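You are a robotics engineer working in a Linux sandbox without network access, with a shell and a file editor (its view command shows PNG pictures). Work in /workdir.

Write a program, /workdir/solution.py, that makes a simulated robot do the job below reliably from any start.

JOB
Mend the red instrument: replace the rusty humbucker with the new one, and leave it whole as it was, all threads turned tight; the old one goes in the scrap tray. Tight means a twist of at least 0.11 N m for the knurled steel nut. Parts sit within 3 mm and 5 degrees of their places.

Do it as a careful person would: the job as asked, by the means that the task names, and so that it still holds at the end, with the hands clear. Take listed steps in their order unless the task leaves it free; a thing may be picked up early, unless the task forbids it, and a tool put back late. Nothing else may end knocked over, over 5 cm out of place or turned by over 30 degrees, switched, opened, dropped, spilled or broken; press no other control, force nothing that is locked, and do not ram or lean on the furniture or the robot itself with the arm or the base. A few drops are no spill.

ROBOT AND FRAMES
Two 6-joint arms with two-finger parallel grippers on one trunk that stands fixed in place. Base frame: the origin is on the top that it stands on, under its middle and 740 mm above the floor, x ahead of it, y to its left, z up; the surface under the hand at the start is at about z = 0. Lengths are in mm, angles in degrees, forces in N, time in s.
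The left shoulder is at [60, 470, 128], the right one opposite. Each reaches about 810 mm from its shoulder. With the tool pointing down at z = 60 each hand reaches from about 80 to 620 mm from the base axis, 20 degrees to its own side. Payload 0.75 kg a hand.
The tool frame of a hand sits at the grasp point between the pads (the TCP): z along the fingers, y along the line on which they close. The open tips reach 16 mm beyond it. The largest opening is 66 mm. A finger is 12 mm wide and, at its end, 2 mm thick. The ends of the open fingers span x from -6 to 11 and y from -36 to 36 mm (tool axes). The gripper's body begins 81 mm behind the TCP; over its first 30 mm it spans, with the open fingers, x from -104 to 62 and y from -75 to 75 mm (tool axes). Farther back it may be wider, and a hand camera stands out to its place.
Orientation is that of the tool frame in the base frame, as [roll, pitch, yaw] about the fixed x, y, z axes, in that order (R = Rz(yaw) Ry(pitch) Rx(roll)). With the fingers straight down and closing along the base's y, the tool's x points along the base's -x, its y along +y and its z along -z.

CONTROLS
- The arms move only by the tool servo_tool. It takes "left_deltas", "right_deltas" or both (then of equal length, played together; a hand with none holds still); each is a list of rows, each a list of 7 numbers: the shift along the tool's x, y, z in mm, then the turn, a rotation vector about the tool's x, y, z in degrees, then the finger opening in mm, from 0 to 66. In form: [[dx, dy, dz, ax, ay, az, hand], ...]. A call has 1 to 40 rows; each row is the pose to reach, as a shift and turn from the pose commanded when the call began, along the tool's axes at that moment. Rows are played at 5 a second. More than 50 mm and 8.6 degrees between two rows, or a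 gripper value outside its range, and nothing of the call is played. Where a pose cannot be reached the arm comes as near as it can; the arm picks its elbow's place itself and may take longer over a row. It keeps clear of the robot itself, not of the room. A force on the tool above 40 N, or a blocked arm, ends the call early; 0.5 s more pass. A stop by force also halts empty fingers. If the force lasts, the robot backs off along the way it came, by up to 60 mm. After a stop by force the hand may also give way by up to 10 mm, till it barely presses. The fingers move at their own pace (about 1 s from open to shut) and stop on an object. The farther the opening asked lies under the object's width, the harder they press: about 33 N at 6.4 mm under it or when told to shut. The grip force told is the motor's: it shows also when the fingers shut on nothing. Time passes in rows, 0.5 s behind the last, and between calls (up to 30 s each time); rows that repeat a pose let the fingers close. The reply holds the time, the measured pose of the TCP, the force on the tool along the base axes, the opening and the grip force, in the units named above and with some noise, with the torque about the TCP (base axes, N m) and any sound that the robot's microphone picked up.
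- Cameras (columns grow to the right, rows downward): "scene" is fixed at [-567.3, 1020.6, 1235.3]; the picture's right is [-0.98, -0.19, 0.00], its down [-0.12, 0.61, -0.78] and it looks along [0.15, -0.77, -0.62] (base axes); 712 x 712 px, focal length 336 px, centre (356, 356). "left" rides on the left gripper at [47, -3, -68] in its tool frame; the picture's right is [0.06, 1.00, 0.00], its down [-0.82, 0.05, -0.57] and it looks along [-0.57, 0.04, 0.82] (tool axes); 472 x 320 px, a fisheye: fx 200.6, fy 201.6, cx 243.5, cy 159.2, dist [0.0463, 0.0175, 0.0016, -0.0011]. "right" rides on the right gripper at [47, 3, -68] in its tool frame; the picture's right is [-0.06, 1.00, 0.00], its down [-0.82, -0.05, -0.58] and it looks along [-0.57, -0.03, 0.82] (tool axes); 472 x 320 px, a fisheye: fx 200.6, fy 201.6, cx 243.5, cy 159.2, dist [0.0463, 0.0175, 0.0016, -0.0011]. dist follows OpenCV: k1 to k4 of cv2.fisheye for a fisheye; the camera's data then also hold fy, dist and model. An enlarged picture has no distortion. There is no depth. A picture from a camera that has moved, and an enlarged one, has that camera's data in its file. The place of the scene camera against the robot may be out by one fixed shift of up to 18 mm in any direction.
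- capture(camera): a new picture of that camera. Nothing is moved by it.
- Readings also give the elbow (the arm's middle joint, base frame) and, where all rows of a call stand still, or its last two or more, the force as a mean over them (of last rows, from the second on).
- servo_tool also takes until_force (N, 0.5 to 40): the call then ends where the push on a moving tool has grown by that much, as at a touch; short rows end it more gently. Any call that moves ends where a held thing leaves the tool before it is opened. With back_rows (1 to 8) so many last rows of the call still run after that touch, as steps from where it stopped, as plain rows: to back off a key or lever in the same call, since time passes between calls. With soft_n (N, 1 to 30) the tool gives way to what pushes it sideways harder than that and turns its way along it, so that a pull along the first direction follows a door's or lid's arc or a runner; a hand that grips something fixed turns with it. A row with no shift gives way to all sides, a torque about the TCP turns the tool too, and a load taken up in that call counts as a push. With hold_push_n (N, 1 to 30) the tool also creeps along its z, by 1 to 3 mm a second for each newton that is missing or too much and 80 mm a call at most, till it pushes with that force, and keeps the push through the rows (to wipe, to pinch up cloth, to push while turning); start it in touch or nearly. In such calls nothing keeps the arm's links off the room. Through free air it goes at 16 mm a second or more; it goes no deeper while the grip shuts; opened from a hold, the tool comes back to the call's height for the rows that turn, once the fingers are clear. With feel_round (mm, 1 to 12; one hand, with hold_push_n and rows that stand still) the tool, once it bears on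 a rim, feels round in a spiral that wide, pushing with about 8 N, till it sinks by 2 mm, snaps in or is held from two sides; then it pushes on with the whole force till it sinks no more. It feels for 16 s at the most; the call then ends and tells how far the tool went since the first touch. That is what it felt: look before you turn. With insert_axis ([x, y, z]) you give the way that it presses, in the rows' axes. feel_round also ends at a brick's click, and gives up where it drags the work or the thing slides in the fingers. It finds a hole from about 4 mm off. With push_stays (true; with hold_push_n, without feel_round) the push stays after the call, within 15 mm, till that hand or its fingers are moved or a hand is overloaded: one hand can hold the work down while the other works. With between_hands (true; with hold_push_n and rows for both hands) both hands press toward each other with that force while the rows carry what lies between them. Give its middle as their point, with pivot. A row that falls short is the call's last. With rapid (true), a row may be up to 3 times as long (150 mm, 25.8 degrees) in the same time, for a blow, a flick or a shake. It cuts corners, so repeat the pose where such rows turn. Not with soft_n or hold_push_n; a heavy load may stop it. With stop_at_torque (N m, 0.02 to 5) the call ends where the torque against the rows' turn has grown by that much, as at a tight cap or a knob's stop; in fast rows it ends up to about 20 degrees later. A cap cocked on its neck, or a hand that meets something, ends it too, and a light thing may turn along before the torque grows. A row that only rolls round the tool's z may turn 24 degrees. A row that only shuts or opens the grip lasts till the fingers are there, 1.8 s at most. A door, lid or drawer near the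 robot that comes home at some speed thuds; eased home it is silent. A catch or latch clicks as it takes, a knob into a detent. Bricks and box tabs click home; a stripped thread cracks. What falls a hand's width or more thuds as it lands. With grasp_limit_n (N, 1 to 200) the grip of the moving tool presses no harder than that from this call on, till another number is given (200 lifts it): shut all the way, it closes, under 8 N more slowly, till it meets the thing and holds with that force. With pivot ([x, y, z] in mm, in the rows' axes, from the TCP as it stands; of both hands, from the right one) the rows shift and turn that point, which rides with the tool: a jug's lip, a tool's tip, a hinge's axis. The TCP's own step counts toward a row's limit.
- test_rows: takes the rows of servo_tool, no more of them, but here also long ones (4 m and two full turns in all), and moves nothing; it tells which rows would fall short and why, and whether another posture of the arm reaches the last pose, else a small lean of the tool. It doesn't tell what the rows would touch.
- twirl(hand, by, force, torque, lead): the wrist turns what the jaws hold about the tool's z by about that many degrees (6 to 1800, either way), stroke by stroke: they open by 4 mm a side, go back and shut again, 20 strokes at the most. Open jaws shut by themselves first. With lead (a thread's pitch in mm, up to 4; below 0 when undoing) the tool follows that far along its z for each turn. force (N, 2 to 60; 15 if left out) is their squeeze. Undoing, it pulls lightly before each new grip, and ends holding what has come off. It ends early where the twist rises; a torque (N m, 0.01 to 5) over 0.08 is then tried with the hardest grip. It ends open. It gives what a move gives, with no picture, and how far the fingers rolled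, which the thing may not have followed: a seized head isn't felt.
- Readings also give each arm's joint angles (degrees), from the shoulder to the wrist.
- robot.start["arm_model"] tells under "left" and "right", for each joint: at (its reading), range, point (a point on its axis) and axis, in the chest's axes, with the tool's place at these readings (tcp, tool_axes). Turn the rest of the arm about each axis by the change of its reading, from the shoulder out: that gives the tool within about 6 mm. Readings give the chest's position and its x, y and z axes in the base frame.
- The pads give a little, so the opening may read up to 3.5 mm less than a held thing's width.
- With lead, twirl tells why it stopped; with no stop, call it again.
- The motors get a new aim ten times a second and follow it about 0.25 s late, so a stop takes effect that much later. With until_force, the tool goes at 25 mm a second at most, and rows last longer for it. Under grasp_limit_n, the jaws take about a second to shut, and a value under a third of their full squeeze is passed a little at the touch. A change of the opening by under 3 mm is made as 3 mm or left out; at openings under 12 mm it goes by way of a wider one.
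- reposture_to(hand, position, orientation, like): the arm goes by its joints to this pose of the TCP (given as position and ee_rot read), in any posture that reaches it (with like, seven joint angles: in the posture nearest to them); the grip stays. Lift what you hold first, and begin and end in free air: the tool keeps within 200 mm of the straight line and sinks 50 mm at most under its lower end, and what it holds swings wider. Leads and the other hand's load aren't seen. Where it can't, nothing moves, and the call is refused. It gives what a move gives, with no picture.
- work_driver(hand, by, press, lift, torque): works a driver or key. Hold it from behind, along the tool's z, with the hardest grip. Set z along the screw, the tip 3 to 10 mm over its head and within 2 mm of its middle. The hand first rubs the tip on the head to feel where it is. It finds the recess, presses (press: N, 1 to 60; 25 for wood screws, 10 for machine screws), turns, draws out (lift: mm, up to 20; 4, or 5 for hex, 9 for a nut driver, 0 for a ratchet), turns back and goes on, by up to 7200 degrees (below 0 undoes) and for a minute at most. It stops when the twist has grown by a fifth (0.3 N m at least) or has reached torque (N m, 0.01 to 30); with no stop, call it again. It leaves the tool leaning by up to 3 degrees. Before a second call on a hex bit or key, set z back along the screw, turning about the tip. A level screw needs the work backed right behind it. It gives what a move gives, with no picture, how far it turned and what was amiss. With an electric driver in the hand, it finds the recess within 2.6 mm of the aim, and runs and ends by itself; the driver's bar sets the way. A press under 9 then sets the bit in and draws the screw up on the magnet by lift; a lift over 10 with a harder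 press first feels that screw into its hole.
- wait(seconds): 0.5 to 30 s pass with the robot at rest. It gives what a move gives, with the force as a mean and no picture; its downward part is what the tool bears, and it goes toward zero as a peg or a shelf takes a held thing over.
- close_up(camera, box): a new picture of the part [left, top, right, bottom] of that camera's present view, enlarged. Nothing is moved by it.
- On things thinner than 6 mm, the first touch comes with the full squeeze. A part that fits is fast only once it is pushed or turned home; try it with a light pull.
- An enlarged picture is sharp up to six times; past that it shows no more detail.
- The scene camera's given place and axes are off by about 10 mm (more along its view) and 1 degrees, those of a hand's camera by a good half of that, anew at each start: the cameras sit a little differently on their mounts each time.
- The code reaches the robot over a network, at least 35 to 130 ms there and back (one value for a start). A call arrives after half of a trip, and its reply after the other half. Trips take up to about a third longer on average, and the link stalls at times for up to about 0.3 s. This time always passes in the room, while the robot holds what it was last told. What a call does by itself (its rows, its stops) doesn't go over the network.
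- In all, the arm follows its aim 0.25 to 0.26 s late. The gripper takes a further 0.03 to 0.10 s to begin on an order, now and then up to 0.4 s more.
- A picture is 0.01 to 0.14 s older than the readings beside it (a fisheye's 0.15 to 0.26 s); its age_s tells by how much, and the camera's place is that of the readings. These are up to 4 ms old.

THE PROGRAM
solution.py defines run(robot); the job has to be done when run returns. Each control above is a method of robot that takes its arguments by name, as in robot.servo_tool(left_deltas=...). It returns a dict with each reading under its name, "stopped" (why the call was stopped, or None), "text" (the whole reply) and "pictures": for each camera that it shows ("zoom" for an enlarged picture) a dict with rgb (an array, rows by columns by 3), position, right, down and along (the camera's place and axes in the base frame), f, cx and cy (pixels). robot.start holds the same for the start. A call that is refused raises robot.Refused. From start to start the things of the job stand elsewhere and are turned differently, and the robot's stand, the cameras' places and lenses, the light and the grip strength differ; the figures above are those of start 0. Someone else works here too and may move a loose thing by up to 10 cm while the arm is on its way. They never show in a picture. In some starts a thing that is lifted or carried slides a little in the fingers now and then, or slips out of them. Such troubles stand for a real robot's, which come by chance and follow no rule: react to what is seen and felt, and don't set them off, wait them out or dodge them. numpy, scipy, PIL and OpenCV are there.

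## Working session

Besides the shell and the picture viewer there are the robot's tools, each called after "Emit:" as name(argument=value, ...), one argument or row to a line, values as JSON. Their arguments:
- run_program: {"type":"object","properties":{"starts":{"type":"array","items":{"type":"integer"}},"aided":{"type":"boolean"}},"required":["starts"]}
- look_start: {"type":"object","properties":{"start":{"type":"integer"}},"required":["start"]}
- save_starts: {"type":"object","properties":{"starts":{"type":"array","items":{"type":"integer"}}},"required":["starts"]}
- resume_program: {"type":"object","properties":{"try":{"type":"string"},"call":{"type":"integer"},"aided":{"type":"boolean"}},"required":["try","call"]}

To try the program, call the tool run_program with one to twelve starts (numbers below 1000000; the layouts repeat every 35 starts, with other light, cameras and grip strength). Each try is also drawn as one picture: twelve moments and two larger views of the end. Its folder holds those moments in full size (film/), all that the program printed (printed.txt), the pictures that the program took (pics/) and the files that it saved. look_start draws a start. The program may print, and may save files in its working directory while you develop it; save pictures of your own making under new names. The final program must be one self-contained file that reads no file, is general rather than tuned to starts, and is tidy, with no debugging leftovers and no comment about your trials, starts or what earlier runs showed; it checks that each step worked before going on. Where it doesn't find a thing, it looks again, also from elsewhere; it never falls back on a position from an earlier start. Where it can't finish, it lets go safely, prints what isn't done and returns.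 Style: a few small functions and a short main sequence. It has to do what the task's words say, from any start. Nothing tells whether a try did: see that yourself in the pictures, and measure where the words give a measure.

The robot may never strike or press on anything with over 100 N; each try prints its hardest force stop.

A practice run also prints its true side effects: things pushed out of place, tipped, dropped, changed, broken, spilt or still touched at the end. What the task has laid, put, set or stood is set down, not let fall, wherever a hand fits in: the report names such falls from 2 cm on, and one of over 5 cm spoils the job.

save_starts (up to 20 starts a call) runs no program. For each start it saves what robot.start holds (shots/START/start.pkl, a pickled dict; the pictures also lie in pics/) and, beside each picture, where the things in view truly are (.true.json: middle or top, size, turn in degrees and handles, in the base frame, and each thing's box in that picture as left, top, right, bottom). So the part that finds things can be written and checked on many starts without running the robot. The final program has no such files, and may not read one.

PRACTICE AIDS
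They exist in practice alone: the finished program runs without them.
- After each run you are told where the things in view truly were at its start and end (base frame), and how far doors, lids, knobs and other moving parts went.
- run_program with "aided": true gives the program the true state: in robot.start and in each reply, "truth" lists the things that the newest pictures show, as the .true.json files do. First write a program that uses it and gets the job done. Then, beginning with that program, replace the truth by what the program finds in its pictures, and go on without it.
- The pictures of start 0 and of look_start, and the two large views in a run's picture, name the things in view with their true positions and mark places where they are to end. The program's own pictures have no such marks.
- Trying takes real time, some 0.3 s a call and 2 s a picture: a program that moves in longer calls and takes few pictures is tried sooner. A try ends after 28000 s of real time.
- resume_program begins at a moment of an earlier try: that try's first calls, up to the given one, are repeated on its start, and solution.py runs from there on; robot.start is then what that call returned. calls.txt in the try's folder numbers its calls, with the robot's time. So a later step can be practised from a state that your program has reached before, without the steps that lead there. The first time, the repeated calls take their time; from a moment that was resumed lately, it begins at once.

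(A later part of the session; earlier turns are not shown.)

Emit:
run_program(
  starts=[297,298,299,300,301,302,303,304,305,306,307,308],
)

```text
start 297: the program ran to its end; ended at 1460 s after 1161 calls; force stops 0; side effects: none; picture: runs/108_start297/film.png
truly, at the start (base frame, mm): new humbucker middle [150.0, -329.0, 14.0], turned -108.0 degrees; scratch plate middle [349.0, 17.0, 58.0], turned -90.0 degrees; knurled steel nut middle [277.0, 65.0, 56.0], turned -90.0 degrees; knurled steel nut middle [270.0, 15.0, 56.0], turned -90.0 degrees; knurled steel nut middle [266.0, -33.0, 56.0], turned -90.0 degrees; dome knob middle [277.0, 65.0, 71.0], turned -90.0 degrees; dome knob middle [270.0, 15.0, 71.0], turned -90.0 degrees; rusty humbucker middle [366.0, -13.0, 50.0], turned -90.0 degrees; scrap tray top [343.0, -373.0, 4.0], turned -65.0 degrees; scrap tray middle [343.0, -373.0, 15.0], turned -65.0 degrees; leaflet middle [602.0, -61.0, 133.0], turned -82.0 degrees; bass tuner middle [202.0, 325.0, 28.0], turned -92.0 degrees; folded teal t-shirt middle [324.0, -648.0, 31.0], turned -89.0 degrees
truly, at the end (base frame, mm): new humbucker middle [367.0, -13.0, 50.0], turned -90.0 degrees; scratch plate middle [349.0, 16.0, 58.0], turned -90.0 degrees; knurled steel nut middle [277.0, 65.0, 56.0], turned -135.0 degrees; knurled steel nut middle [270.0, 15.0, 56.0], turned -159.0 degrees; knurled steel nut middle [266.0, -33.0, 56.0], turned -98.0 degrees; dome knob middle [277.0, 65.0, 71.0], turned -92.0 degrees; dome knob middle [270.0, 15.0, 71.0], turned -93.0 degrees; rusty humbucker middle [332.0, -381.0, 18.0], turned -155.0 degrees; scrap tray top [343.0, -373.0, 4.0], turned -65.0 degrees; scrap tray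 middle [343.0, -373.0, 15.0], turned -65.0 degrees; bass tuner middle [202.0, 325.0, 28.0], turned -92.0 degrees; bass tuner middle [204.0, 440.0, 28.0], turned -88.0 degrees; bass neck middle [415.0, 566.0, 13.0], turned -90.0 degrees; bass tuner middle [201.0, 555.0, 28.0], turned -94.0 degrees; leaflet middle [602.0, -61.0, 133.0], turned -82.0 degrees; folded teal t-shirt middle [324.0, -648.0, 31.0], turned -89.0 degrees
Nut 1 is tight, with a twist of 0.18 N m.
Nut 2 is tight, with a twist of 0.20 N m.
Nut 3 is tight, with a twist of 0.21 N m.
The humbucker is replaced and the instrument is whole again.

start 298: the program ran to its end; ended at 1757 s after 1906 calls; force stops 0; side effects: none; picture: runs/108_start298/film.png
truly, at the start (base frame, mm): new humbucker middle [61.0, -158.0, 14.0], turned 154.0 degrees; scratch plate middle [349.0, 17.0, 58.0], turned -90.0 degrees; knurled steel nut middle [277.0, 65.0, 56.0], turned -90.0 degrees; knurled steel nut middle [270.0, 15.0, 56.0], turned -90.0 degrees; knurled steel nut middle [266.0, -33.0, 56.0], turned -90.0 degrees; dome knob middle [277.0, 65.0, 71.0], turned -90.0 degrees; dome knob middle [270.0, 15.0, 71.0], turned -90.0 degrees; rusty humbucker middle [366.0, -13.0, 50.0], turned -90.0 degrees; scrap tray top [320.0, -390.0, 4.0], turned 10.0 degrees; scrap tray middle [320.0, -390.0, 15.0], turned 10.0 degrees; leaflet middle [600.0, -168.0, 133.0], turned -91.0 degrees; bass tuner middle [202.0, 325.0, 28.0], turned -92.0 degrees
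truly, at the end (base frame, mm): new humbucker middle [366.0, -13.0, 50.0], turned 90.0 degrees; scratch plate middle [349.0, 17.0, 58.0], turned -90.0 degrees; knurled steel nut middle [277.0, 65.0, 56.0], turned 176.0 degrees; knurled steel nut middle [270.0, 15.0, 56.0], turned -97.0 degrees; knurled steel nut middle [266.0, -33.0, 56.0], turned -153.0 degrees; dome knob middle [277.0, 65.0, 71.0], turned -93.0 degrees; dome knob middle [270.0, 15.0, 71.0], turned 34.0 degrees; rusty humbucker middle [311.0, -390.0, 18.0], turned -170.0 degrees; scrap tray top [320.0, -390.0, 4.0], turned 10.0 degrees; scrap tray middle [320.0, -390.0, 15.0], turned 10.0 degrees; bass tuner middle [202.0, 325.0, 28.0], turned -92.0 degrees; bass tuner middle [204.0, 440.0, 28.0], turned -88.0 degrees; leaflet middle [600.0, -168.0, 133.0], turned -91.0 degrees; bass neck middle [415.0, 566.0, 13.0], turned -90.0 degrees; bass tuner middle [201.0, 555.0, 28.0], turned -94.0 degrees; folded teal t-shirt middle [324.0, -648.0, 31.0], turned -89.0 degrees
Nut 1 is tight, with a twist of 0.19 N m.
Nut 2 is tight, with a twist of 0.17 N m.
Nut 3 is tight, with a twist of 0.18 N m.
Trying again: the knob slipped out of the fingers
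Trying again: the knob is not where it was
Trying again: the knob slipped out of the fingers
The humbucker is replaced and the instrument is whole again.

start 299: the program ran to its end; ended at 1489 s after 1224 calls; force stops 0; side effects: none; picture: runs/108_start299/film.png
truly, at the start (base frame, mm): new humbucker middle [193.0, -291.0, 14.0], turned -137.0 degrees; scratch plate middle [349.0, 17.0, 58.0], turned -90.0 degrees; knurled steel nut middle [277.0, 65.0, 56.0], turned -90.0 degrees; knurled steel nut middle [270.0, 15.0, 56.0], turned -90.0 degrees; knurled steel nut middle [266.0, -33.0, 56.0], turned -90.0 degrees; dome knob middle [277.0, 65.0, 71.0], turned -90.0 degrees; dome knob middle [270.0, 15.0, 71.0], turned -90.0 degrees; rusty humbucker middle [366.0, -13.0, 50.0], turned -90.0 degrees; scrap tray top [410.0, -386.0, 4.0], turned -97.0 degrees; scrap tray middle [410.0, -386.0, 15.0], turned -97.0 degrees; leaflet middle [617.0, -126.0, 133.0], turned -85.0 degrees; bass tuner middle [202.0, 325.0, 28.0], turned -92.0 degrees
truly, at the end (base frame, mm): new humbucker middle [366.0, -13.0, 50.0], turned -90.0 degrees; scratch plate middle [350.0, 17.0, 58.0], turned -90.0 degrees; knurled steel nut middle [277.0, 65.0, 56.0], turned 12.0 degrees; knurled steel nut middle [270.0, 15.0, 56.0], turned -148.0 degrees; knurled steel nut middle [266.0, -33.0, 56.0], turned -91.0 degrees; dome knob middle [277.0, 65.0, 71.0], turned -94.0 degrees; dome knob middle [270.0, 15.0, 71.0], turned -90.0 degrees; rusty humbucker middle [407.0, -382.0, 18.0], turned 175.0 degrees; scrap tray top [410.0, -386.0, 4.0], turned -97.0 degrees; bass tuner middle [202.0, 325.0, 28.0], turned -92.0 degrees; scrap tray middle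 [410.0, -386.0, 15.0], turned -97.0 degrees; bass tuner middle [204.0, 440.0, 28.0], turned -88.0 degrees; bass neck middle [415.0, 566.0, 13.0], turned -90.0 degrees; leaflet middle [617.0, -126.0, 133.0], turned -85.0 degrees; bass tuner middle [201.0, 555.0, 28.0], turned -94.0 degrees; folded teal t-shirt middle [324.0, -648.0, 31.0], turned -89.0 degrees
Nut 1 is tight, with a twist of 0.18 N m.
Nut 2 is tight, with a twist of 0.19 N m.
Nut 3 is tight, with a twist of 0.18 N m.
The humbucker is replaced and the instrument is whole again.

start 300: the program ran to its end; ended at 1547 s after 1253 calls; force stops 0; side effects: none; picture: runs/108_start300/film.png
truly, at the start (base frame, mm): new humbucker middle [122.0, -244.0, 14.0], turned 13.0 degrees; scratch plate middle [349.0, 17.0, 58.0], turned -90.0 degrees; knurled steel nut middle [277.0, 65.0, 56.0], turned -90.0 degrees; knurled steel nut middle [270.0, 15.0, 56.0], turned -90.0 degrees; knurled steel nut middle [266.0, -33.0, 56.0], turned -90.0 degrees; dome knob middle [277.0, 65.0, 71.0], turned -90.0 degrees; dome knob middle [270.0, 15.0, 71.0], turned -90.0 degrees; rusty humbucker middle [366.0, -13.0, 50.0], turned -90.0 degrees; scrap tray top [355.0, -352.0, 4.0], turned 168.0 degrees; leaflet middle [610.0, -57.0, 133.0], turned -93.0 degrees; scrap tray middle [355.0, -352.0, 15.0], turned 168.0 degrees; bass tuner middle [202.0, 325.0, 28.0], turned -92.0 degrees
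truly, at the end (base frame, mm): new humbucker middle [366.0, -13.0, 50.0], turned 90.0 degrees; scratch plate middle [350.0, 16.0, 58.0], turned -90.0 degrees; knurled steel nut middle [277.0, 65.0, 56.0], turned -93.0 degrees; knurled steel nut middle [270.0, 15.0, 56.0], turned -97.0 degrees; knurled steel nut middle [266.0, -33.0, 56.0], turned -94.0 degrees; dome knob middle [277.0, 65.0, 71.0], turned -89.0 degrees; dome knob middle [270.0, 15.0, 71.0], turned -88.0 degrees; rusty humbucker middle [346.0, -347.0, 18.0], turned 169.0 degrees; scrap tray top [355.0, -352.0, 4.0], turned 168.0 degrees; scrap tray middle [355.0, -352.0, 15.0], turned 168.0 degrees; bass tuner middle [202.0, 325.0, 28.0], turned -92.0 degrees; bass tuner middle [204.0, 440.0, 28.0], turned -88.0 degrees; bass neck middle [415.0, 566.0, 13.0], turned -90.0 degrees; bass tuner middle [201.0, 555.0, 28.0], turned -94.0 degrees; leaflet middle [610.0, -57.0, 133.0], turned -93.0 degrees; folded teal t-shirt middle [324.0, -648.0, 31.0], turned -89.0 degrees
Nut 1 is tight, with a twist of 0.21 N m.
Nut 2 is tight, with a twist of 0.18 N m.
Nut 3 is tight, with a twist of 0.20 N m.
The humbucker is replaced and the instrument is whole again.

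start 301: the program ran to its end; ended at 1491 s after 1213 calls; force stops 0; side effects: none; picture: runs/108_start301/film.png
truly, at the start (base frame, mm): new humbucker middle [256.0, -347.0, 14.0], turned -135.0 degrees; scratch plate middle [349.0, 17.0, 58.0], turned -90.0 degrees; knurled steel nut middle [277.0, 65.0, 56.0], turned -90.0 degrees; knurled steel nut middle [270.0, 15.0, 56.0], turned -90.0 degrees; knurled steel nut middle [266.0, -33.0, 56.0], turned -90.0 degrees; dome knob middle [277.0, 65.0, 71.0], turned -90.0 degrees; dome knob middle [270.0, 15.0, 71.0], turned -90.0 degrees; rusty humbucker middle [366.0, -13.0, 50.0], turned -90.0 degrees; scrap tray top [518.0, -422.0, 4.0], turned -81.0 degrees; bass neck middle [415.0, 566.0, 13.0], turned -90.0 degrees; bass tuner middle [204.0, 440.0, 28.0], turned -88.0 degrees; bass tuner middle [201.0, 555.0, 28.0], turned -94.0 degrees; bass tuner middle [202.0, 325.0, 28.0], turned -92.0 degrees; bass tuner middle [204.0, 670.0, 28.0], turned -87.0 degrees; leaflet middle [605.0, 757.0, 133.0], turned -90.0 degrees; scrap tray middle [518.0, -422.0, 15.0], turned -81.0 degrees
truly, at the end (base frame, mm): new humbucker middle [366.0, -13.0, 50.0], turned -90.0 degrees; scratch plate middle [350.0, 16.0, 58.0], turned -90.0 degrees; knurled steel nut middle [277.0, 65.0, 56.0], turned -99.0 degrees; knurled steel nut middle [270.0, 15.0, 56.0], turned -56.0 degrees; knurled steel nut middle [266.0, -33.0, 56.0], turned -94.0 degrees; dome knob middle [277.0, 65.0, 71.0], turned -92.0 degrees; dome knob middle [270.0, 15.0, 71.0], turned -93.0 degrees; rusty humbucker middle [505.0, -421.0, 18.0], turned -171.0 degrees; scrap tray top [518.0, -422.0, 4.0], turned -81.0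 degrees; bass tuner middle [202.0, 325.0, 28.0], turned -92.0 degrees; bass tuner middle [204.0, 440.0, 28.0], turned -88.0 degrees; scrap tray middle [518.0, -422.0, 15.0], turned -81.0 degrees; bass neck middle [415.0, 566.0, 13.0], turned -90.0 degrees; bass tuner middle [201.0, 555.0, 28.0], turned -94.0 degrees; leaflet middle [609.0, -71.0, 133.0], turned -91.0 degrees; folded teal t-shirt middle [324.0, -648.0, 31.0], turned -89.0 degrees
Nut 1 is tight, with a twist of 0.18 N m.
Nut 2 is tight, with a twist of 0.21 N m.
Nut 3 is tight, with a twist of 0.17 N m.
The humbucker is replaced and the instrument is whole again.

start 302: the program ran to its end; ended at 1760 s after 1593 calls; force stops 0; side effects: none; picture: runs/108_start302/film.png
truly, at the start (base frame, mm): new humbucker middle [160.0, -305.0, 14.0], turned -173.0 degrees; scratch plate middle [349.0, 17.0, 58.0], turned -90.0 degrees; knurled steel nut middle [277.0, 65.0, 56.0], turned -90.0 degrees; knurled steel nut middle [270.0, 15.0, 56.0], turned -90.0 degrees; knurled steel nut middle [266.0, -33.0, 56.0], turned -90.0 degrees; dome knob middle [277.0, 65.0, 71.0], turned -90.0 degrees; dome knob middle [270.0, 15.0, 71.0], turned -90.0 degrees; rusty humbucker middle [366.0, -13.0, 50.0], turned -90.0 degrees; scrap tray top [382.0, -352.0, 4.0], turned -70.0 degrees; scrap tray middle [382.0, -352.0, 15.0], turned -70.0 degrees; leaflet middle [609.0, -187.0, 133.0], turned -86.0 degrees; bass tuner middle [202.0, 325.0, 28.0], turned -92.0 degrees
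truly, at the end (base frame, mm): new humbucker middle [366.0, -13.0, 50.0], turned -90.0 degrees; scratch plate middle [349.0, 16.0, 58.0], turned -90.0 degrees; knurled steel nut middle [277.0, 65.0, 56.0], turned -106.0 degrees; knurled steel nut middle [270.0, 15.0, 56.0], turned -92.0 degrees; knurled steel nut middle [266.0, -33.0, 56.0], turned -94.0 degrees; dome knob middle [277.0, 65.0, 71.0], turned -83.0 degrees; dome knob middle [270.0, 15.0, 71.0], turned -58.0 degrees; rusty humbucker middle [375.0, -347.0, 18.0], turned -158.0 degrees; scrap tray top [382.0, -352.0, 4.0], turned -70.0 degrees; scrap tray middle [382.0, -352.0, 15.0], turned -70.0 degrees; bass tuner middle [202.0, 325.0, 28.0], turned -92.0 degrees; bass tuner middle [204.0, 440.0, 28.0], turned -88.0 degrees; leaflet middle [609.0, -187.0, 133.0], turned -86.0 degrees; bass neck middle [415.0, 566.0, 13.0], turned -90.0 degrees; bass tuner middle [201.0, 555.0, 28.0], turned -94.0 degrees; folded teal t-shirt middle [324.0, -648.0, 31.0], turned -89.0 degrees
Trying again: the nut is not where it was
Nut 1 is tight, with a twist of 0.19 N m.
Nut 2 is tight, with a twist of 0.19 N m.
Nut 3 is tight, with a twist of 0.19 N m.
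Trying again: the knob slipped out of the fingers
Trying again: the knob slipped out of the fingers
The humbucker is replaced and the instrument is whole again.

start 303: the program ran to its end; ended at 1595 s after 1312 calls; force stops 0; side effects: none; picture: runs/108_start303/film.png
truly, at the start (base frame, mm): new humbucker middle [178.0, -193.0, 14.0], turned -15.0 degrees; scratch plate middle [349.0, 17.0, 58.0], turned -90.0 degrees; knurled steel nut middle [277.0, 65.0, 56.0], turned -90.0 degrees; knurled steel nut middle [270.0, 15.0, 56.0], turned -90.0 degrees; knurled steel nut middle [266.0, -33.0, 56.0], turned -90.0 degrees; dome knob middle [277.0, 65.0, 71.0], turned -90.0 degrees; dome knob middle [270.0, 15.0, 71.0], turned -90.0 degrees; rusty humbucker middle [366.0, -13.0, 50.0], turned -90.0 degrees; scrap tray top [377.0, -407.0, 4.0], turned -102.0 degrees; leaflet middle [612.0, -88.0, 133.0], turned -93.0 degrees; scrap tray middle [377.0, -407.0, 15.0], turned -102.0 degrees; bass tuner middle [202.0, 325.0, 28.0], turned -92.0 degrees
truly, at the end (base frame, mm): new humbucker middle [366.0, -13.0, 50.0], turned -90.0 degrees; scratch plate middle [350.0, 17.0, 58.0], turned -90.0 degrees; knurled steel nut middle [277.0, 65.0, 56.0], turned -131.0 degrees; knurled steel nut middle [270.0, 15.0, 56.0], turned -102.0 degrees; knurled steel nut middle [266.0, -33.0, 56.0], turned -130.0 degrees; dome knob middle [277.0, 65.0, 71.0], turned -68.0 degrees; dome knob middle [270.0, 15.0, 71.0], turned -62.0 degrees; rusty humbucker middle [365.0, -405.0, 18.0], turned 168.0 degrees; scrap tray top [377.0, -407.0, 4.0], turned -102.0 degrees; bass tuner middle [202.0, 325.0, 28.0], turned -92.0 degrees; scrap tray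 middle [377.0, -407.0, 15.0], turned -102.0 degrees; bass tuner middle [204.0, 440.0, 28.0], turned -88.0 degrees; bass neck middle [415.0, 566.0, 13.0], turned -90.0 degrees; leaflet middle [612.0, -88.0, 133.0], turned -93.0 degrees; bass tuner middle [201.0, 555.0, 28.0], turned -94.0 degrees; folded teal t-shirt middle [324.0, -648.0, 31.0], turned -89.0 degrees
Nut 1 is tight, with a twist of 0.19 N m.
Nut 2 is tight, with a twist of 0.19 N m.
Nut 3 is tight, with a twist of 0.22 N m.
Trying again: the knob is not where it was
The humbucker is replaced and the instrument is whole again.

start 304: the program ran to its end; ended at 1485 s after 1182 calls; force stops 0; side effects: none; picture: runs/108_start304/film.png
truly, at the start (base frame, mm): new humbucker middle [165.0, -306.0, 14.0], turned -22.0 degrees; scratch plate middle [349.0, 17.0, 58.0], turned -90.0 degrees; knurled steel nut middle [266.0, -33.0, 56.0], turned -90.0 degrees; dome knob middle [277.0, 65.0, 71.0], turned -90.0 degrees; dome knob middle [270.0, 15.0, 71.0], turned -90.0 degrees; rusty humbucker middle [366.0, -13.0, 50.0], turned -90.0 degrees; scrap tray top [310.0, -365.0, 4.0], turned -85.0 degrees; bass neck middle [415.0, 566.0, 13.0], turned -90.0 degrees; scrap tray middle [310.0, -365.0, 15.0], turned -85.0 degrees; bass tuner middle [204.0, 440.0, 28.0], turned -88.0 degrees; bass tuner middle [201.0, 555.0, 28.0], turned -94.0 degrees; bass tuner middle [202.0, 325.0, 28.0], turned -92.0 degrees; folded teal t-shirt middle [324.0, -648.0, 31.0], turned -89.0 degrees; folded teal t-shirt middle [327.0, -644.0, 10.0], turned -91.0 degrees; bass tuner middle [204.0, 670.0, 28.0], turned -87.0 degrees; leaflet middle [606.0, 757.0, 133.0], turned -90.0 degrees
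truly, at the end (base frame, mm): new humbucker middle [366.0, -13.0, 50.0], turned -90.0 degrees; scratch plate middle [350.0, 16.0, 58.0], turned -90.0 degrees; knurled steel nut middle [277.0, 65.0, 56.0], turned -105.0 degrees; knurled steel nut middle [270.0, 15.0, 56.0], turned -89.0 degrees; knurled steel nut middle [266.0, -33.0, 56.0], turned -92.0 degrees; dome knob middle [277.0, 65.0, 71.0], turned -90.0 degrees; dome knob middle [270.0, 15.0, 71.0], turned -96.0 degrees; rusty humbucker middle [296.0, -372.0, 18.0], turned -176.0 degrees; scrap tray top [310.0, -365.0, 4.0], turned -85.0 degrees; scrap tray middle [310.0, -365.0, 15.0], turned -85.0 degrees; bass tuner middle [202.0, 325.0, 28.0], turned -92.0 degrees; bass tuner middle [204.0, 440.0, 28.0], turned -88.0 degrees; bass neck middle [415.0, 566.0, 13.0], turned -90.0 degrees; leaflet middle [615.0, -94.0, 133.0], turned -87.0 degrees; bass tuner middle [201.0, 555.0, 28.0], turned -94.0 degrees; folded teal t-shirt middle [324.0, -648.0, 31.0], turned -89.0 degrees
Nut 1 is tight, with a twist of 0.18 N m.
Nut 2 is tight, with a twist of 0.18 N m.
Nut 3 is tight, with a twist of 0.20 N m.
The humbucker is replaced and the instrument is whole again.

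start 305: the program ran to its end; ended at 1471 s after 1233 calls; force stops 0; side effects: none; picture: runs/108_start305/film.png
truly, at the start (base frame, mm): new humbucker middle [278.0, -338.0, 14.0], turned -149.0 degrees; scratch plate middle [349.0, 17.0, 58.0], turned -90.0 degrees; knurled steel nut middle [277.0, 65.0, 56.0], turned -90.0 degrees; knurled steel nut middle [270.0, 15.0, 56.0], turned -90.0 degrees; knurled steel nut middle [266.0, -33.0, 56.0], turned -90.0 degrees; dome knob middle [277.0, 65.0, 71.0], turned -90.0 degrees; dome knob middle [270.0, 15.0, 71.0], turned -90.0 degrees; rusty humbucker middle [366.0, -13.0, 50.0], turned -90.0 degrees; bass neck middle [415.0, 566.0, 13.0], turned -90.0 degrees; bass tuner middle [204.0, 440.0, 28.0], turned -88.0 degrees; bass tuner middle [201.0, 555.0, 28.0], turned -94.0 degrees; bass tuner middle [202.0, 325.0, 28.0], turned -92.0 degrees; scrap tray middle [401.0, -413.0, 15.0], turned -89.0 degrees; leaflet middle [600.0, -157.0, 133.0], turned -90.0 degrees; bass tuner middle [204.0, 670.0, 28.0], turned -87.0 degrees; leaflet middle [605.0, 757.0, 133.0], turned -90.0 degrees
truly, at the end (base frame, mm): new humbucker middle [366.0, -13.0, 50.0], turned -90.0 degrees; scratch plate middle [349.0, 17.0, 58.0], turned -90.0 degrees; knurled steel nut middle [277.0, 65.0, 56.0], turned -110.0 degrees; knurled steel nut middle [270.0, 15.0, 56.0], turned -79.0 degrees; knurled steel nut middle [266.0, -33.0, 56.0], turned -93.0 degrees; dome knob middle [277.0, 65.0, 71.0], turned -106.0 degrees; dome knob middle [270.0, 15.0, 71.0], turned -91.0 degrees; rusty humbucker middle [389.0, -416.0, 18.0], turned -179.0 degrees; bass tuner middle [202.0, 325.0, 28.0], turned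 -92.0 degrees; scrap tray middle [401.0, -413.0, 15.0], turned -89.0 degrees; bass tuner middle [204.0, 440.0, 28.0], turned -88.0 degrees; leaflet middle [600.0, -157.0, 133.0], turned -90.0 degrees; bass neck middle [415.0, 566.0, 13.0], turned -90.0 degrees; bass tuner middle [201.0, 555.0, 28.0], turned -94.0 degrees; folded teal t-shirt middle [324.0, -648.0, 31.0], turned -89.0 degrees; folded teal t-shirt middle [327.0, -644.0, 10.0], turned -91.0 degrees
Nut 1 is tight, with a twist of 0.22 N m.
Nut 2 is tight, with a twist of 0.19 N m.
Nut 3 is tight, with a twist of 0.20 N m.
The humbucker is replaced and the instrument is whole again.

start 306: the program ran to its end; ended at 1683 s after 1428 calls; force stops 0; side effects: none; picture: runs/108_start306/film.png
truly, at the start (base frame, mm): new humbucker middle [131.0, -137.0, 14.0], turned -168.0 degrees; scratch plate middle [349.0, 17.0, 58.0], turned -90.0 degrees; knurled steel nut middle [277.0, 65.0, 56.0], turned -90.0 degrees; knurled steel nut middle [270.0, 15.0, 56.0], turned -90.0 degrees; knurled steel nut middle [266.0, -33.0, 56.0], turned -90.0 degrees; dome knob middle [277.0, 65.0, 71.0], turned -90.0 degrees; dome knob middle [270.0, 15.0, 71.0], turned -90.0 degrees; rusty humbucker middle [366.0, -13.0, 50.0], turned -90.0 degrees; scrap tray top [399.0, -354.0, 4.0], turned -57.0 degrees; scrap tray middle [399.0, -354.0, 15.0], turned -57.0 degrees; leaflet middle [619.0, -129.0, 133.0], turned -93.0 degrees; bass tuner middle [202.0, 325.0, 28.0], turned -92.0 degrees
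truly, at the end (base frame, mm): new humbucker middle [366.0, -13.0, 50.0], turned 90.0 degrees; scratch plate middle [350.0, 16.0, 58.0], turned -90.0 degrees; knurled steel nut middle [277.0, 65.0, 56.0], turned -92.0 degrees; knurled steel nut middle [270.0, 15.0, 56.0], turned -114.0 degrees; knurled steel nut middle [266.0, -33.0, 56.0], turned -96.0 degrees; dome knob middle [277.0, 65.0, 71.0], turned -146.0 degrees; dome knob middle [270.0, 15.0, 71.0], turned -100.0 degrees; rusty humbucker middle [385.0, -366.0, 18.0], turned -149.0 degrees; scrap tray top [399.0, -354.0, 4.0], turned -57.0 degrees; bass tuner middle [202.0, 325.0, 28.0], turned -92.0 degrees; scrap tray middle [399.0, -354.0, 15.0], turned -57.0 degrees; bass tuner middle [204.0, 440.0, 28.0], turned -88.0 degrees; leaflet middle [619.0, -129.0, 133.0], turned -93.0 degrees; bass neck middle [415.0, 566.0, 13.0], turned -90.0 degrees; bass tuner middle [201.0, 555.0, 28.0], turned -94.0 degrees; folded teal t-shirt middle [324.0, -648.0, 31.0], turned -89.0 degrees
Trying again: the scratch plate slipped out of the fingers
Trying again: the right hand met something on its way
Nut 1 is tight, with a twist of 0.18 N m.
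Nut 2 is tight, with a twist of 0.20 N m.
Nut 3 is tight, with a twist of 0.22 N m.
The humbucker is replaced and the instrument is whole again.

start 307: the program ran to its end; ended at 1622 s after 1301 calls; force stops 0; side effects: none; picture: runs/108_start307/film.png
truly, at the start (base frame, mm): new humbucker middle [191.0, 10.0, 14.0], turned -4.0 degrees; scratch plate middle [349.0, 17.0, 58.0], turned -90.0 degrees; knurled steel nut middle [277.0, 65.0, 56.0], turned -90.0 degrees; knurled steel nut middle [270.0, 15.0, 56.0], turned -90.0 degrees; knurled steel nut middle [266.0, -33.0, 56.0], turned -90.0 degrees; dome knob middle [277.0, 65.0, 71.0], turned -90.0 degrees; dome knob middle [270.0, 15.0, 71.0], turned -90.0 degrees; rusty humbucker middle [366.0, -13.0, 50.0], turned -90.0 degrees; scrap tray top [204.0, -309.0, 4.0], turned 125.0 degrees; scrap tray middle [204.0, -309.0, 15.0], turned 125.0 degrees; leaflet middle [605.0, -102.0, 133.0], turned -87.0 degrees; bass tuner middle [202.0, 325.0, 28.0], turned -92.0 degrees
truly, at the end (base frame, mm): new humbucker middle [366.0, -13.0, 50.0], turned -90.0 degrees; scratch plate middle [349.0, 16.0, 58.0], turned -90.0 degrees; knurled steel nut middle [277.0, 65.0, 56.0], turned -90.0 degrees; knurled steel nut middle [270.0, 15.0, 56.0], turned -68.0 degrees; knurled steel nut middle [266.0, -33.0, 56.0], turned -150.0 degrees; dome knob middle [277.0, 65.0, 71.0], turned -91.0 degrees; dome knob middle [270.0, 15.0, 71.0], turned -32.0 degrees; rusty humbucker middle [195.0, -318.0, 18.0], turned -145.0 degrees; scrap tray top [204.0, -309.0, 4.0], turned 125.0 degrees; scrap tray middle [204.0, -309.0, 15.0], turned 125.0 degrees; bass tuner middle [202.0, 325.0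, 28.0], turned -92.0 degrees; bass tuner middle [204.0, 440.0, 28.0], turned -88.0 degrees; bass neck middle [415.0, 566.0, 13.0], turned -90.0 degrees; leaflet middle [605.0, -102.0, 133.0], turned -87.0 degrees; bass tuner middle [201.0, 555.0, 28.0], turned -94.0 degrees; folded teal t-shirt middle [324.0, -648.0, 31.0], turned -89.0 degrees
Nut 1 is tight, with a twist of 0.20 N m.
Nut 2 is tight, with a twist of 0.17 N m.
Nut 3 is tight, with a twist of 0.18 N m.
The humbucker is replaced and the instrument is whole again.

start 308: the program ran to its end; ended at 1605 s after 1386 calls; force stops 0; side effects: none; picture: runs/108_start308/film.png
truly, at the start (base frame, mm): new humbucker middle [94.0, -134.0, 14.0], turned 3.0 degrees; scratch plate middle [349.0, 17.0, 58.0], turned -90.0 degrees; knurled steel nut middle [277.0, 65.0, 56.0], turned -90.0 degrees; knurled steel nut middle [270.0, 15.0, 56.0], turned -90.0 degrees; knurled steel nut middle [266.0, -33.0, 56.0], turned -90.0 degrees; dome knob middle [277.0, 65.0, 71.0], turned -90.0 degrees; dome knob middle [270.0, 15.0, 71.0], turned -90.0 degrees; rusty humbucker middle [366.0, -13.0, 50.0], turned -90.0 degrees; scrap tray top [297.0, -423.0, 4.0], turned -90.0 degrees; scrap tray middle [297.0, -423.0, 15.0], turned -90.0 degrees; leaflet middle [627.0, -78.0, 133.0], turned -91.0 degrees; folded teal t-shirt middle [324.0, -648.0, 31.0], turned -89.0 degrees; folded teal t-shirt middle [327.0, -644.0, 10.0], turned -91.0 degrees; bass tuner middle [202.0, 325.0, 28.0], turned -92.0 degrees
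truly, at the end (base frame, mm): new humbucker middle [365.0, -13.0, 50.0], turned 90.0 degrees; scratch plate middle [349.0, 16.0, 58.0], turned -91.0 degrees; knurled steel nut middle [277.0, 65.0, 56.0], turned -119.0 degrees; knurled steel nut middle [270.0, 15.0, 56.0], turned -151.0 degrees; knurled steel nut middle [266.0, -33.0, 56.0], turned 119.0 degrees; dome knob middle [277.0, 65.0, 71.0], turned -86.0 degrees; dome knob middle [270.0, 15.0, 71.0], turned -88.0 degrees; rusty humbucker middle [284.0, -427.0, 18.0], turned -180.0 degrees; scrap tray top [297.0, -423.0, 4.0], turned -90.0 degrees; bass tuner middle [202.0, 325.0, 28.0], turned -92.0 degrees; scrap tray middle [297.0, -423.0, 15.0], turned -90.0 degrees; bass tuner middle [204.0, 440.0, 28.0], turned -88.0 degrees; bass neck middle [415.0, 566.0, 13.0], turned -90.0 degrees; leaflet middle [627.0, -78.0, 133.0], turned -91.0 degrees; folded teal t-shirt middle [324.0, -648.0, 31.0], turned -89.0 degrees; folded teal t-shirt middle [327.0, -644.0, 10.0], turned -91.0 degrees
Nut 1 is tight, with a twist of 0.18 N m.
Nut 2 is tight, with a twist of 0.16 N m.
Nut 3 is tight, with a twist of 0.19 N m.
The humbucker is replaced and the instrument is whole again.
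```

View /workdir/runs/108_start306/film.png

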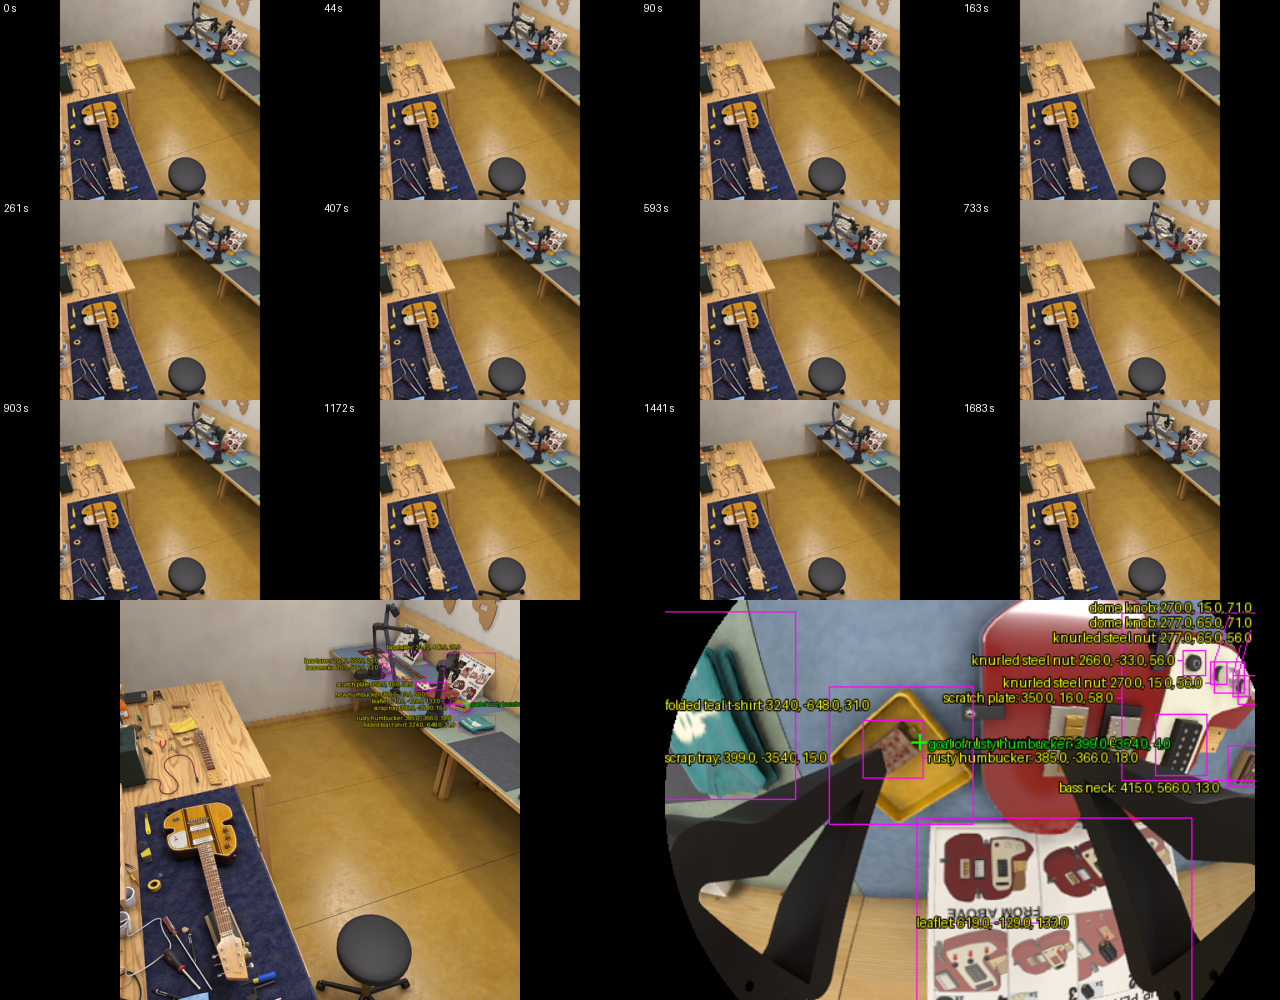

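View /workdir/runs/108_start298/film.png

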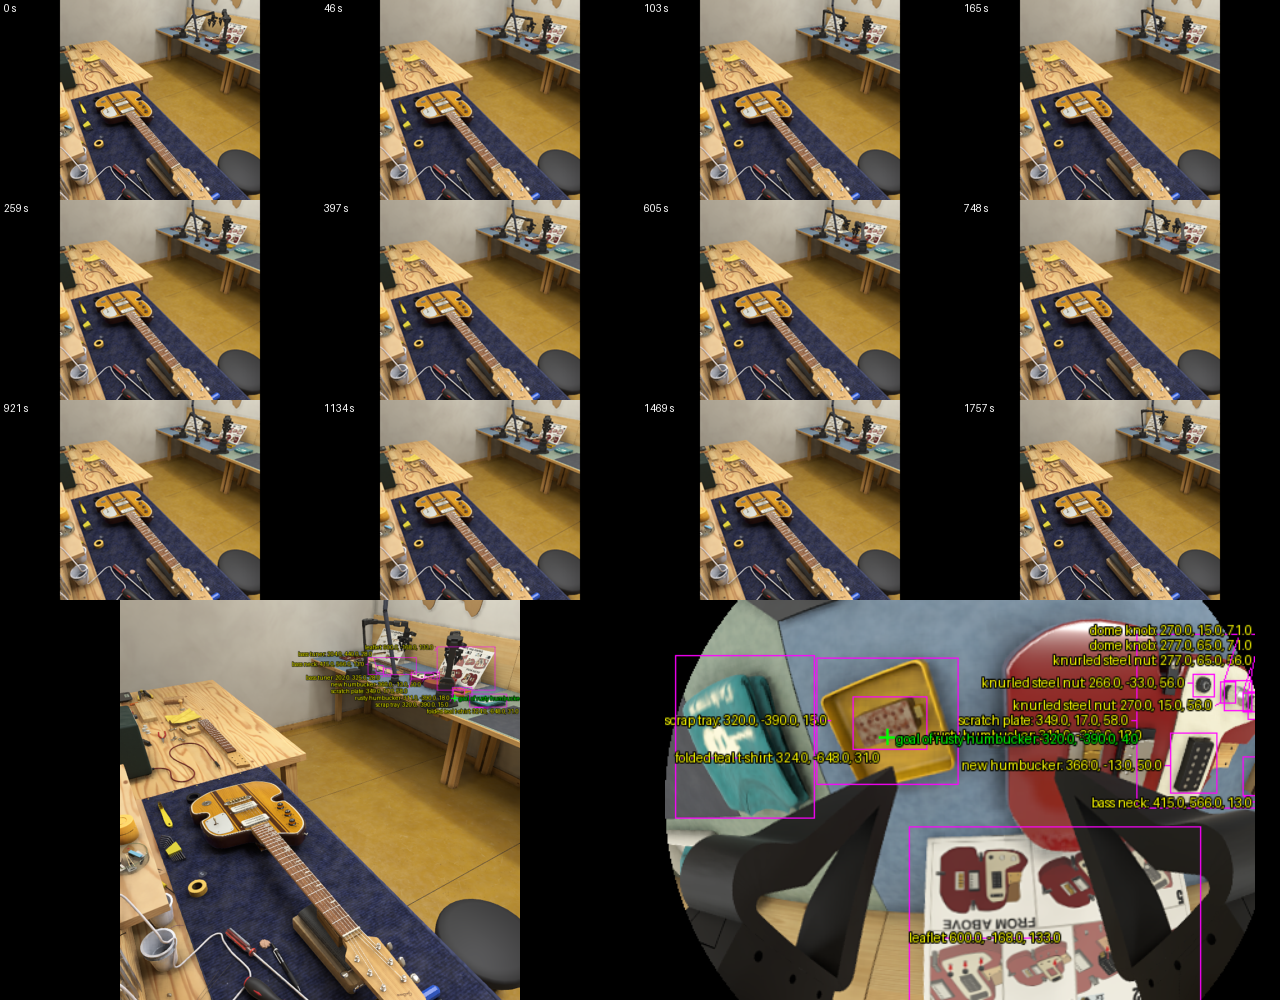

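```bash
cd /workdir; cp -r dev dev_108; ls runs/108_start306; grep -n -i -E "stop|thud|crack|click" runs/108_start306/calls.txt | head -40
```

```text
calls.txt
film
film.png
pics
printed.txt
solution.py
```

```bash
cd /workdir; cmp solution.py solution_108.py && echo same; cat runs/108_start306/printed.txt; head -3 runs/108_start306/calls.txt | cut -c1-250; grep -n "met something" -B14 -A3 solution.py | head -80
```

```text
same
Trying again: the scratch plate slipped out of the fingers
Trying again: the right hand met something on its way
Nut 1 is tight, with a twist of 0.18 N m.
Nut 2 is tight, with a twist of 0.20 N m.
Nut 3 is tight, with a twist of 0.22 N m.
The humbucker is replaced and the instrument is whole again.
1 2.6 s servo_tool
2 3.3 s reposture_to
3 3.4 s test_rows
14-from numpy.linalg import inv, norm
15-from scipy.ndimage import gaussian_filter1d
16-from scipy.spatial.transform import Rotation
17-
18-
19-class Failed(Exception):
20-    """A step that could not be completed."""
21-
22-
23-class Lost(Failed):
24-    """A loose part is not where it should be, or has left the fingers."""
25-
26-
27-class Blocked(Failed):
28:    """A hand has met something on its way."""
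29-
30-
31-# ---------------------------------------------------------------- geometry
--
506-        lead_in = [moved(self.aim, way * k / n) for k in range(1, n)]
507-        reply = self.call(self.robot.servo_tool, **self.rows(lead_in + aims), **options)
508-        self.aim, way = aims[-1], offset(before, self.read)
509-        self.doubt = min(1.0, self.doubt + norm(way[:3]) / 300 + norm(way[3:]) / 900)
510-        short = "out of reach" in reply["text"] and norm(offset(self.read, self.aim))
511-        if reply["stopped"] or short or "hold_push_n" in options:
512-            self.anchor()
513-        if self.part and self.gap < self.part.span(inv(self.held)) - 2.5:
514-            lost, self.part = self.part, None
515-            lost.pose = self.pose @ self.held
516-            raise Lost(f"the {lost.name} slipped out of the fingers")
517-        if short > 15 and not reply["stopped"]:
518-            raise Blocked(f"the {self.side} hand fell short of its goal")
519-        if reply["stopped"] and not options:
520:            raise Blocked(f"the {self.side} hand met something on its way")
521-        return reply
522-
523-    def strain(self):
--
587-        for _ in range(6):
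588-            before = self.pose
589-            if self.move(goal, pace=4, until_force=force + 4 * stuck):
590-                return True
591-            stuck = stuck + 1 if norm(offset(before, self.pose)[:3]) < 2 else 0
592-            if stuck == 2:
593-                break
594-        return False
595-
596-    def reach(self, goal, within, point=(0, 0, TIP)):
597-        """Move gently to the goal, and then exactly."""
598-        def far():
599-            return norm(offset(self.pose, goal)[:3]) > 5
600-        if far() and not self.feel(goal, 14) and far():
601:            raise Blocked(f"the {self.side} hand met something on its way")
602-        self.home_in(goal, within, point)
603-
604-    def home_in(self, goal, within, point):
```

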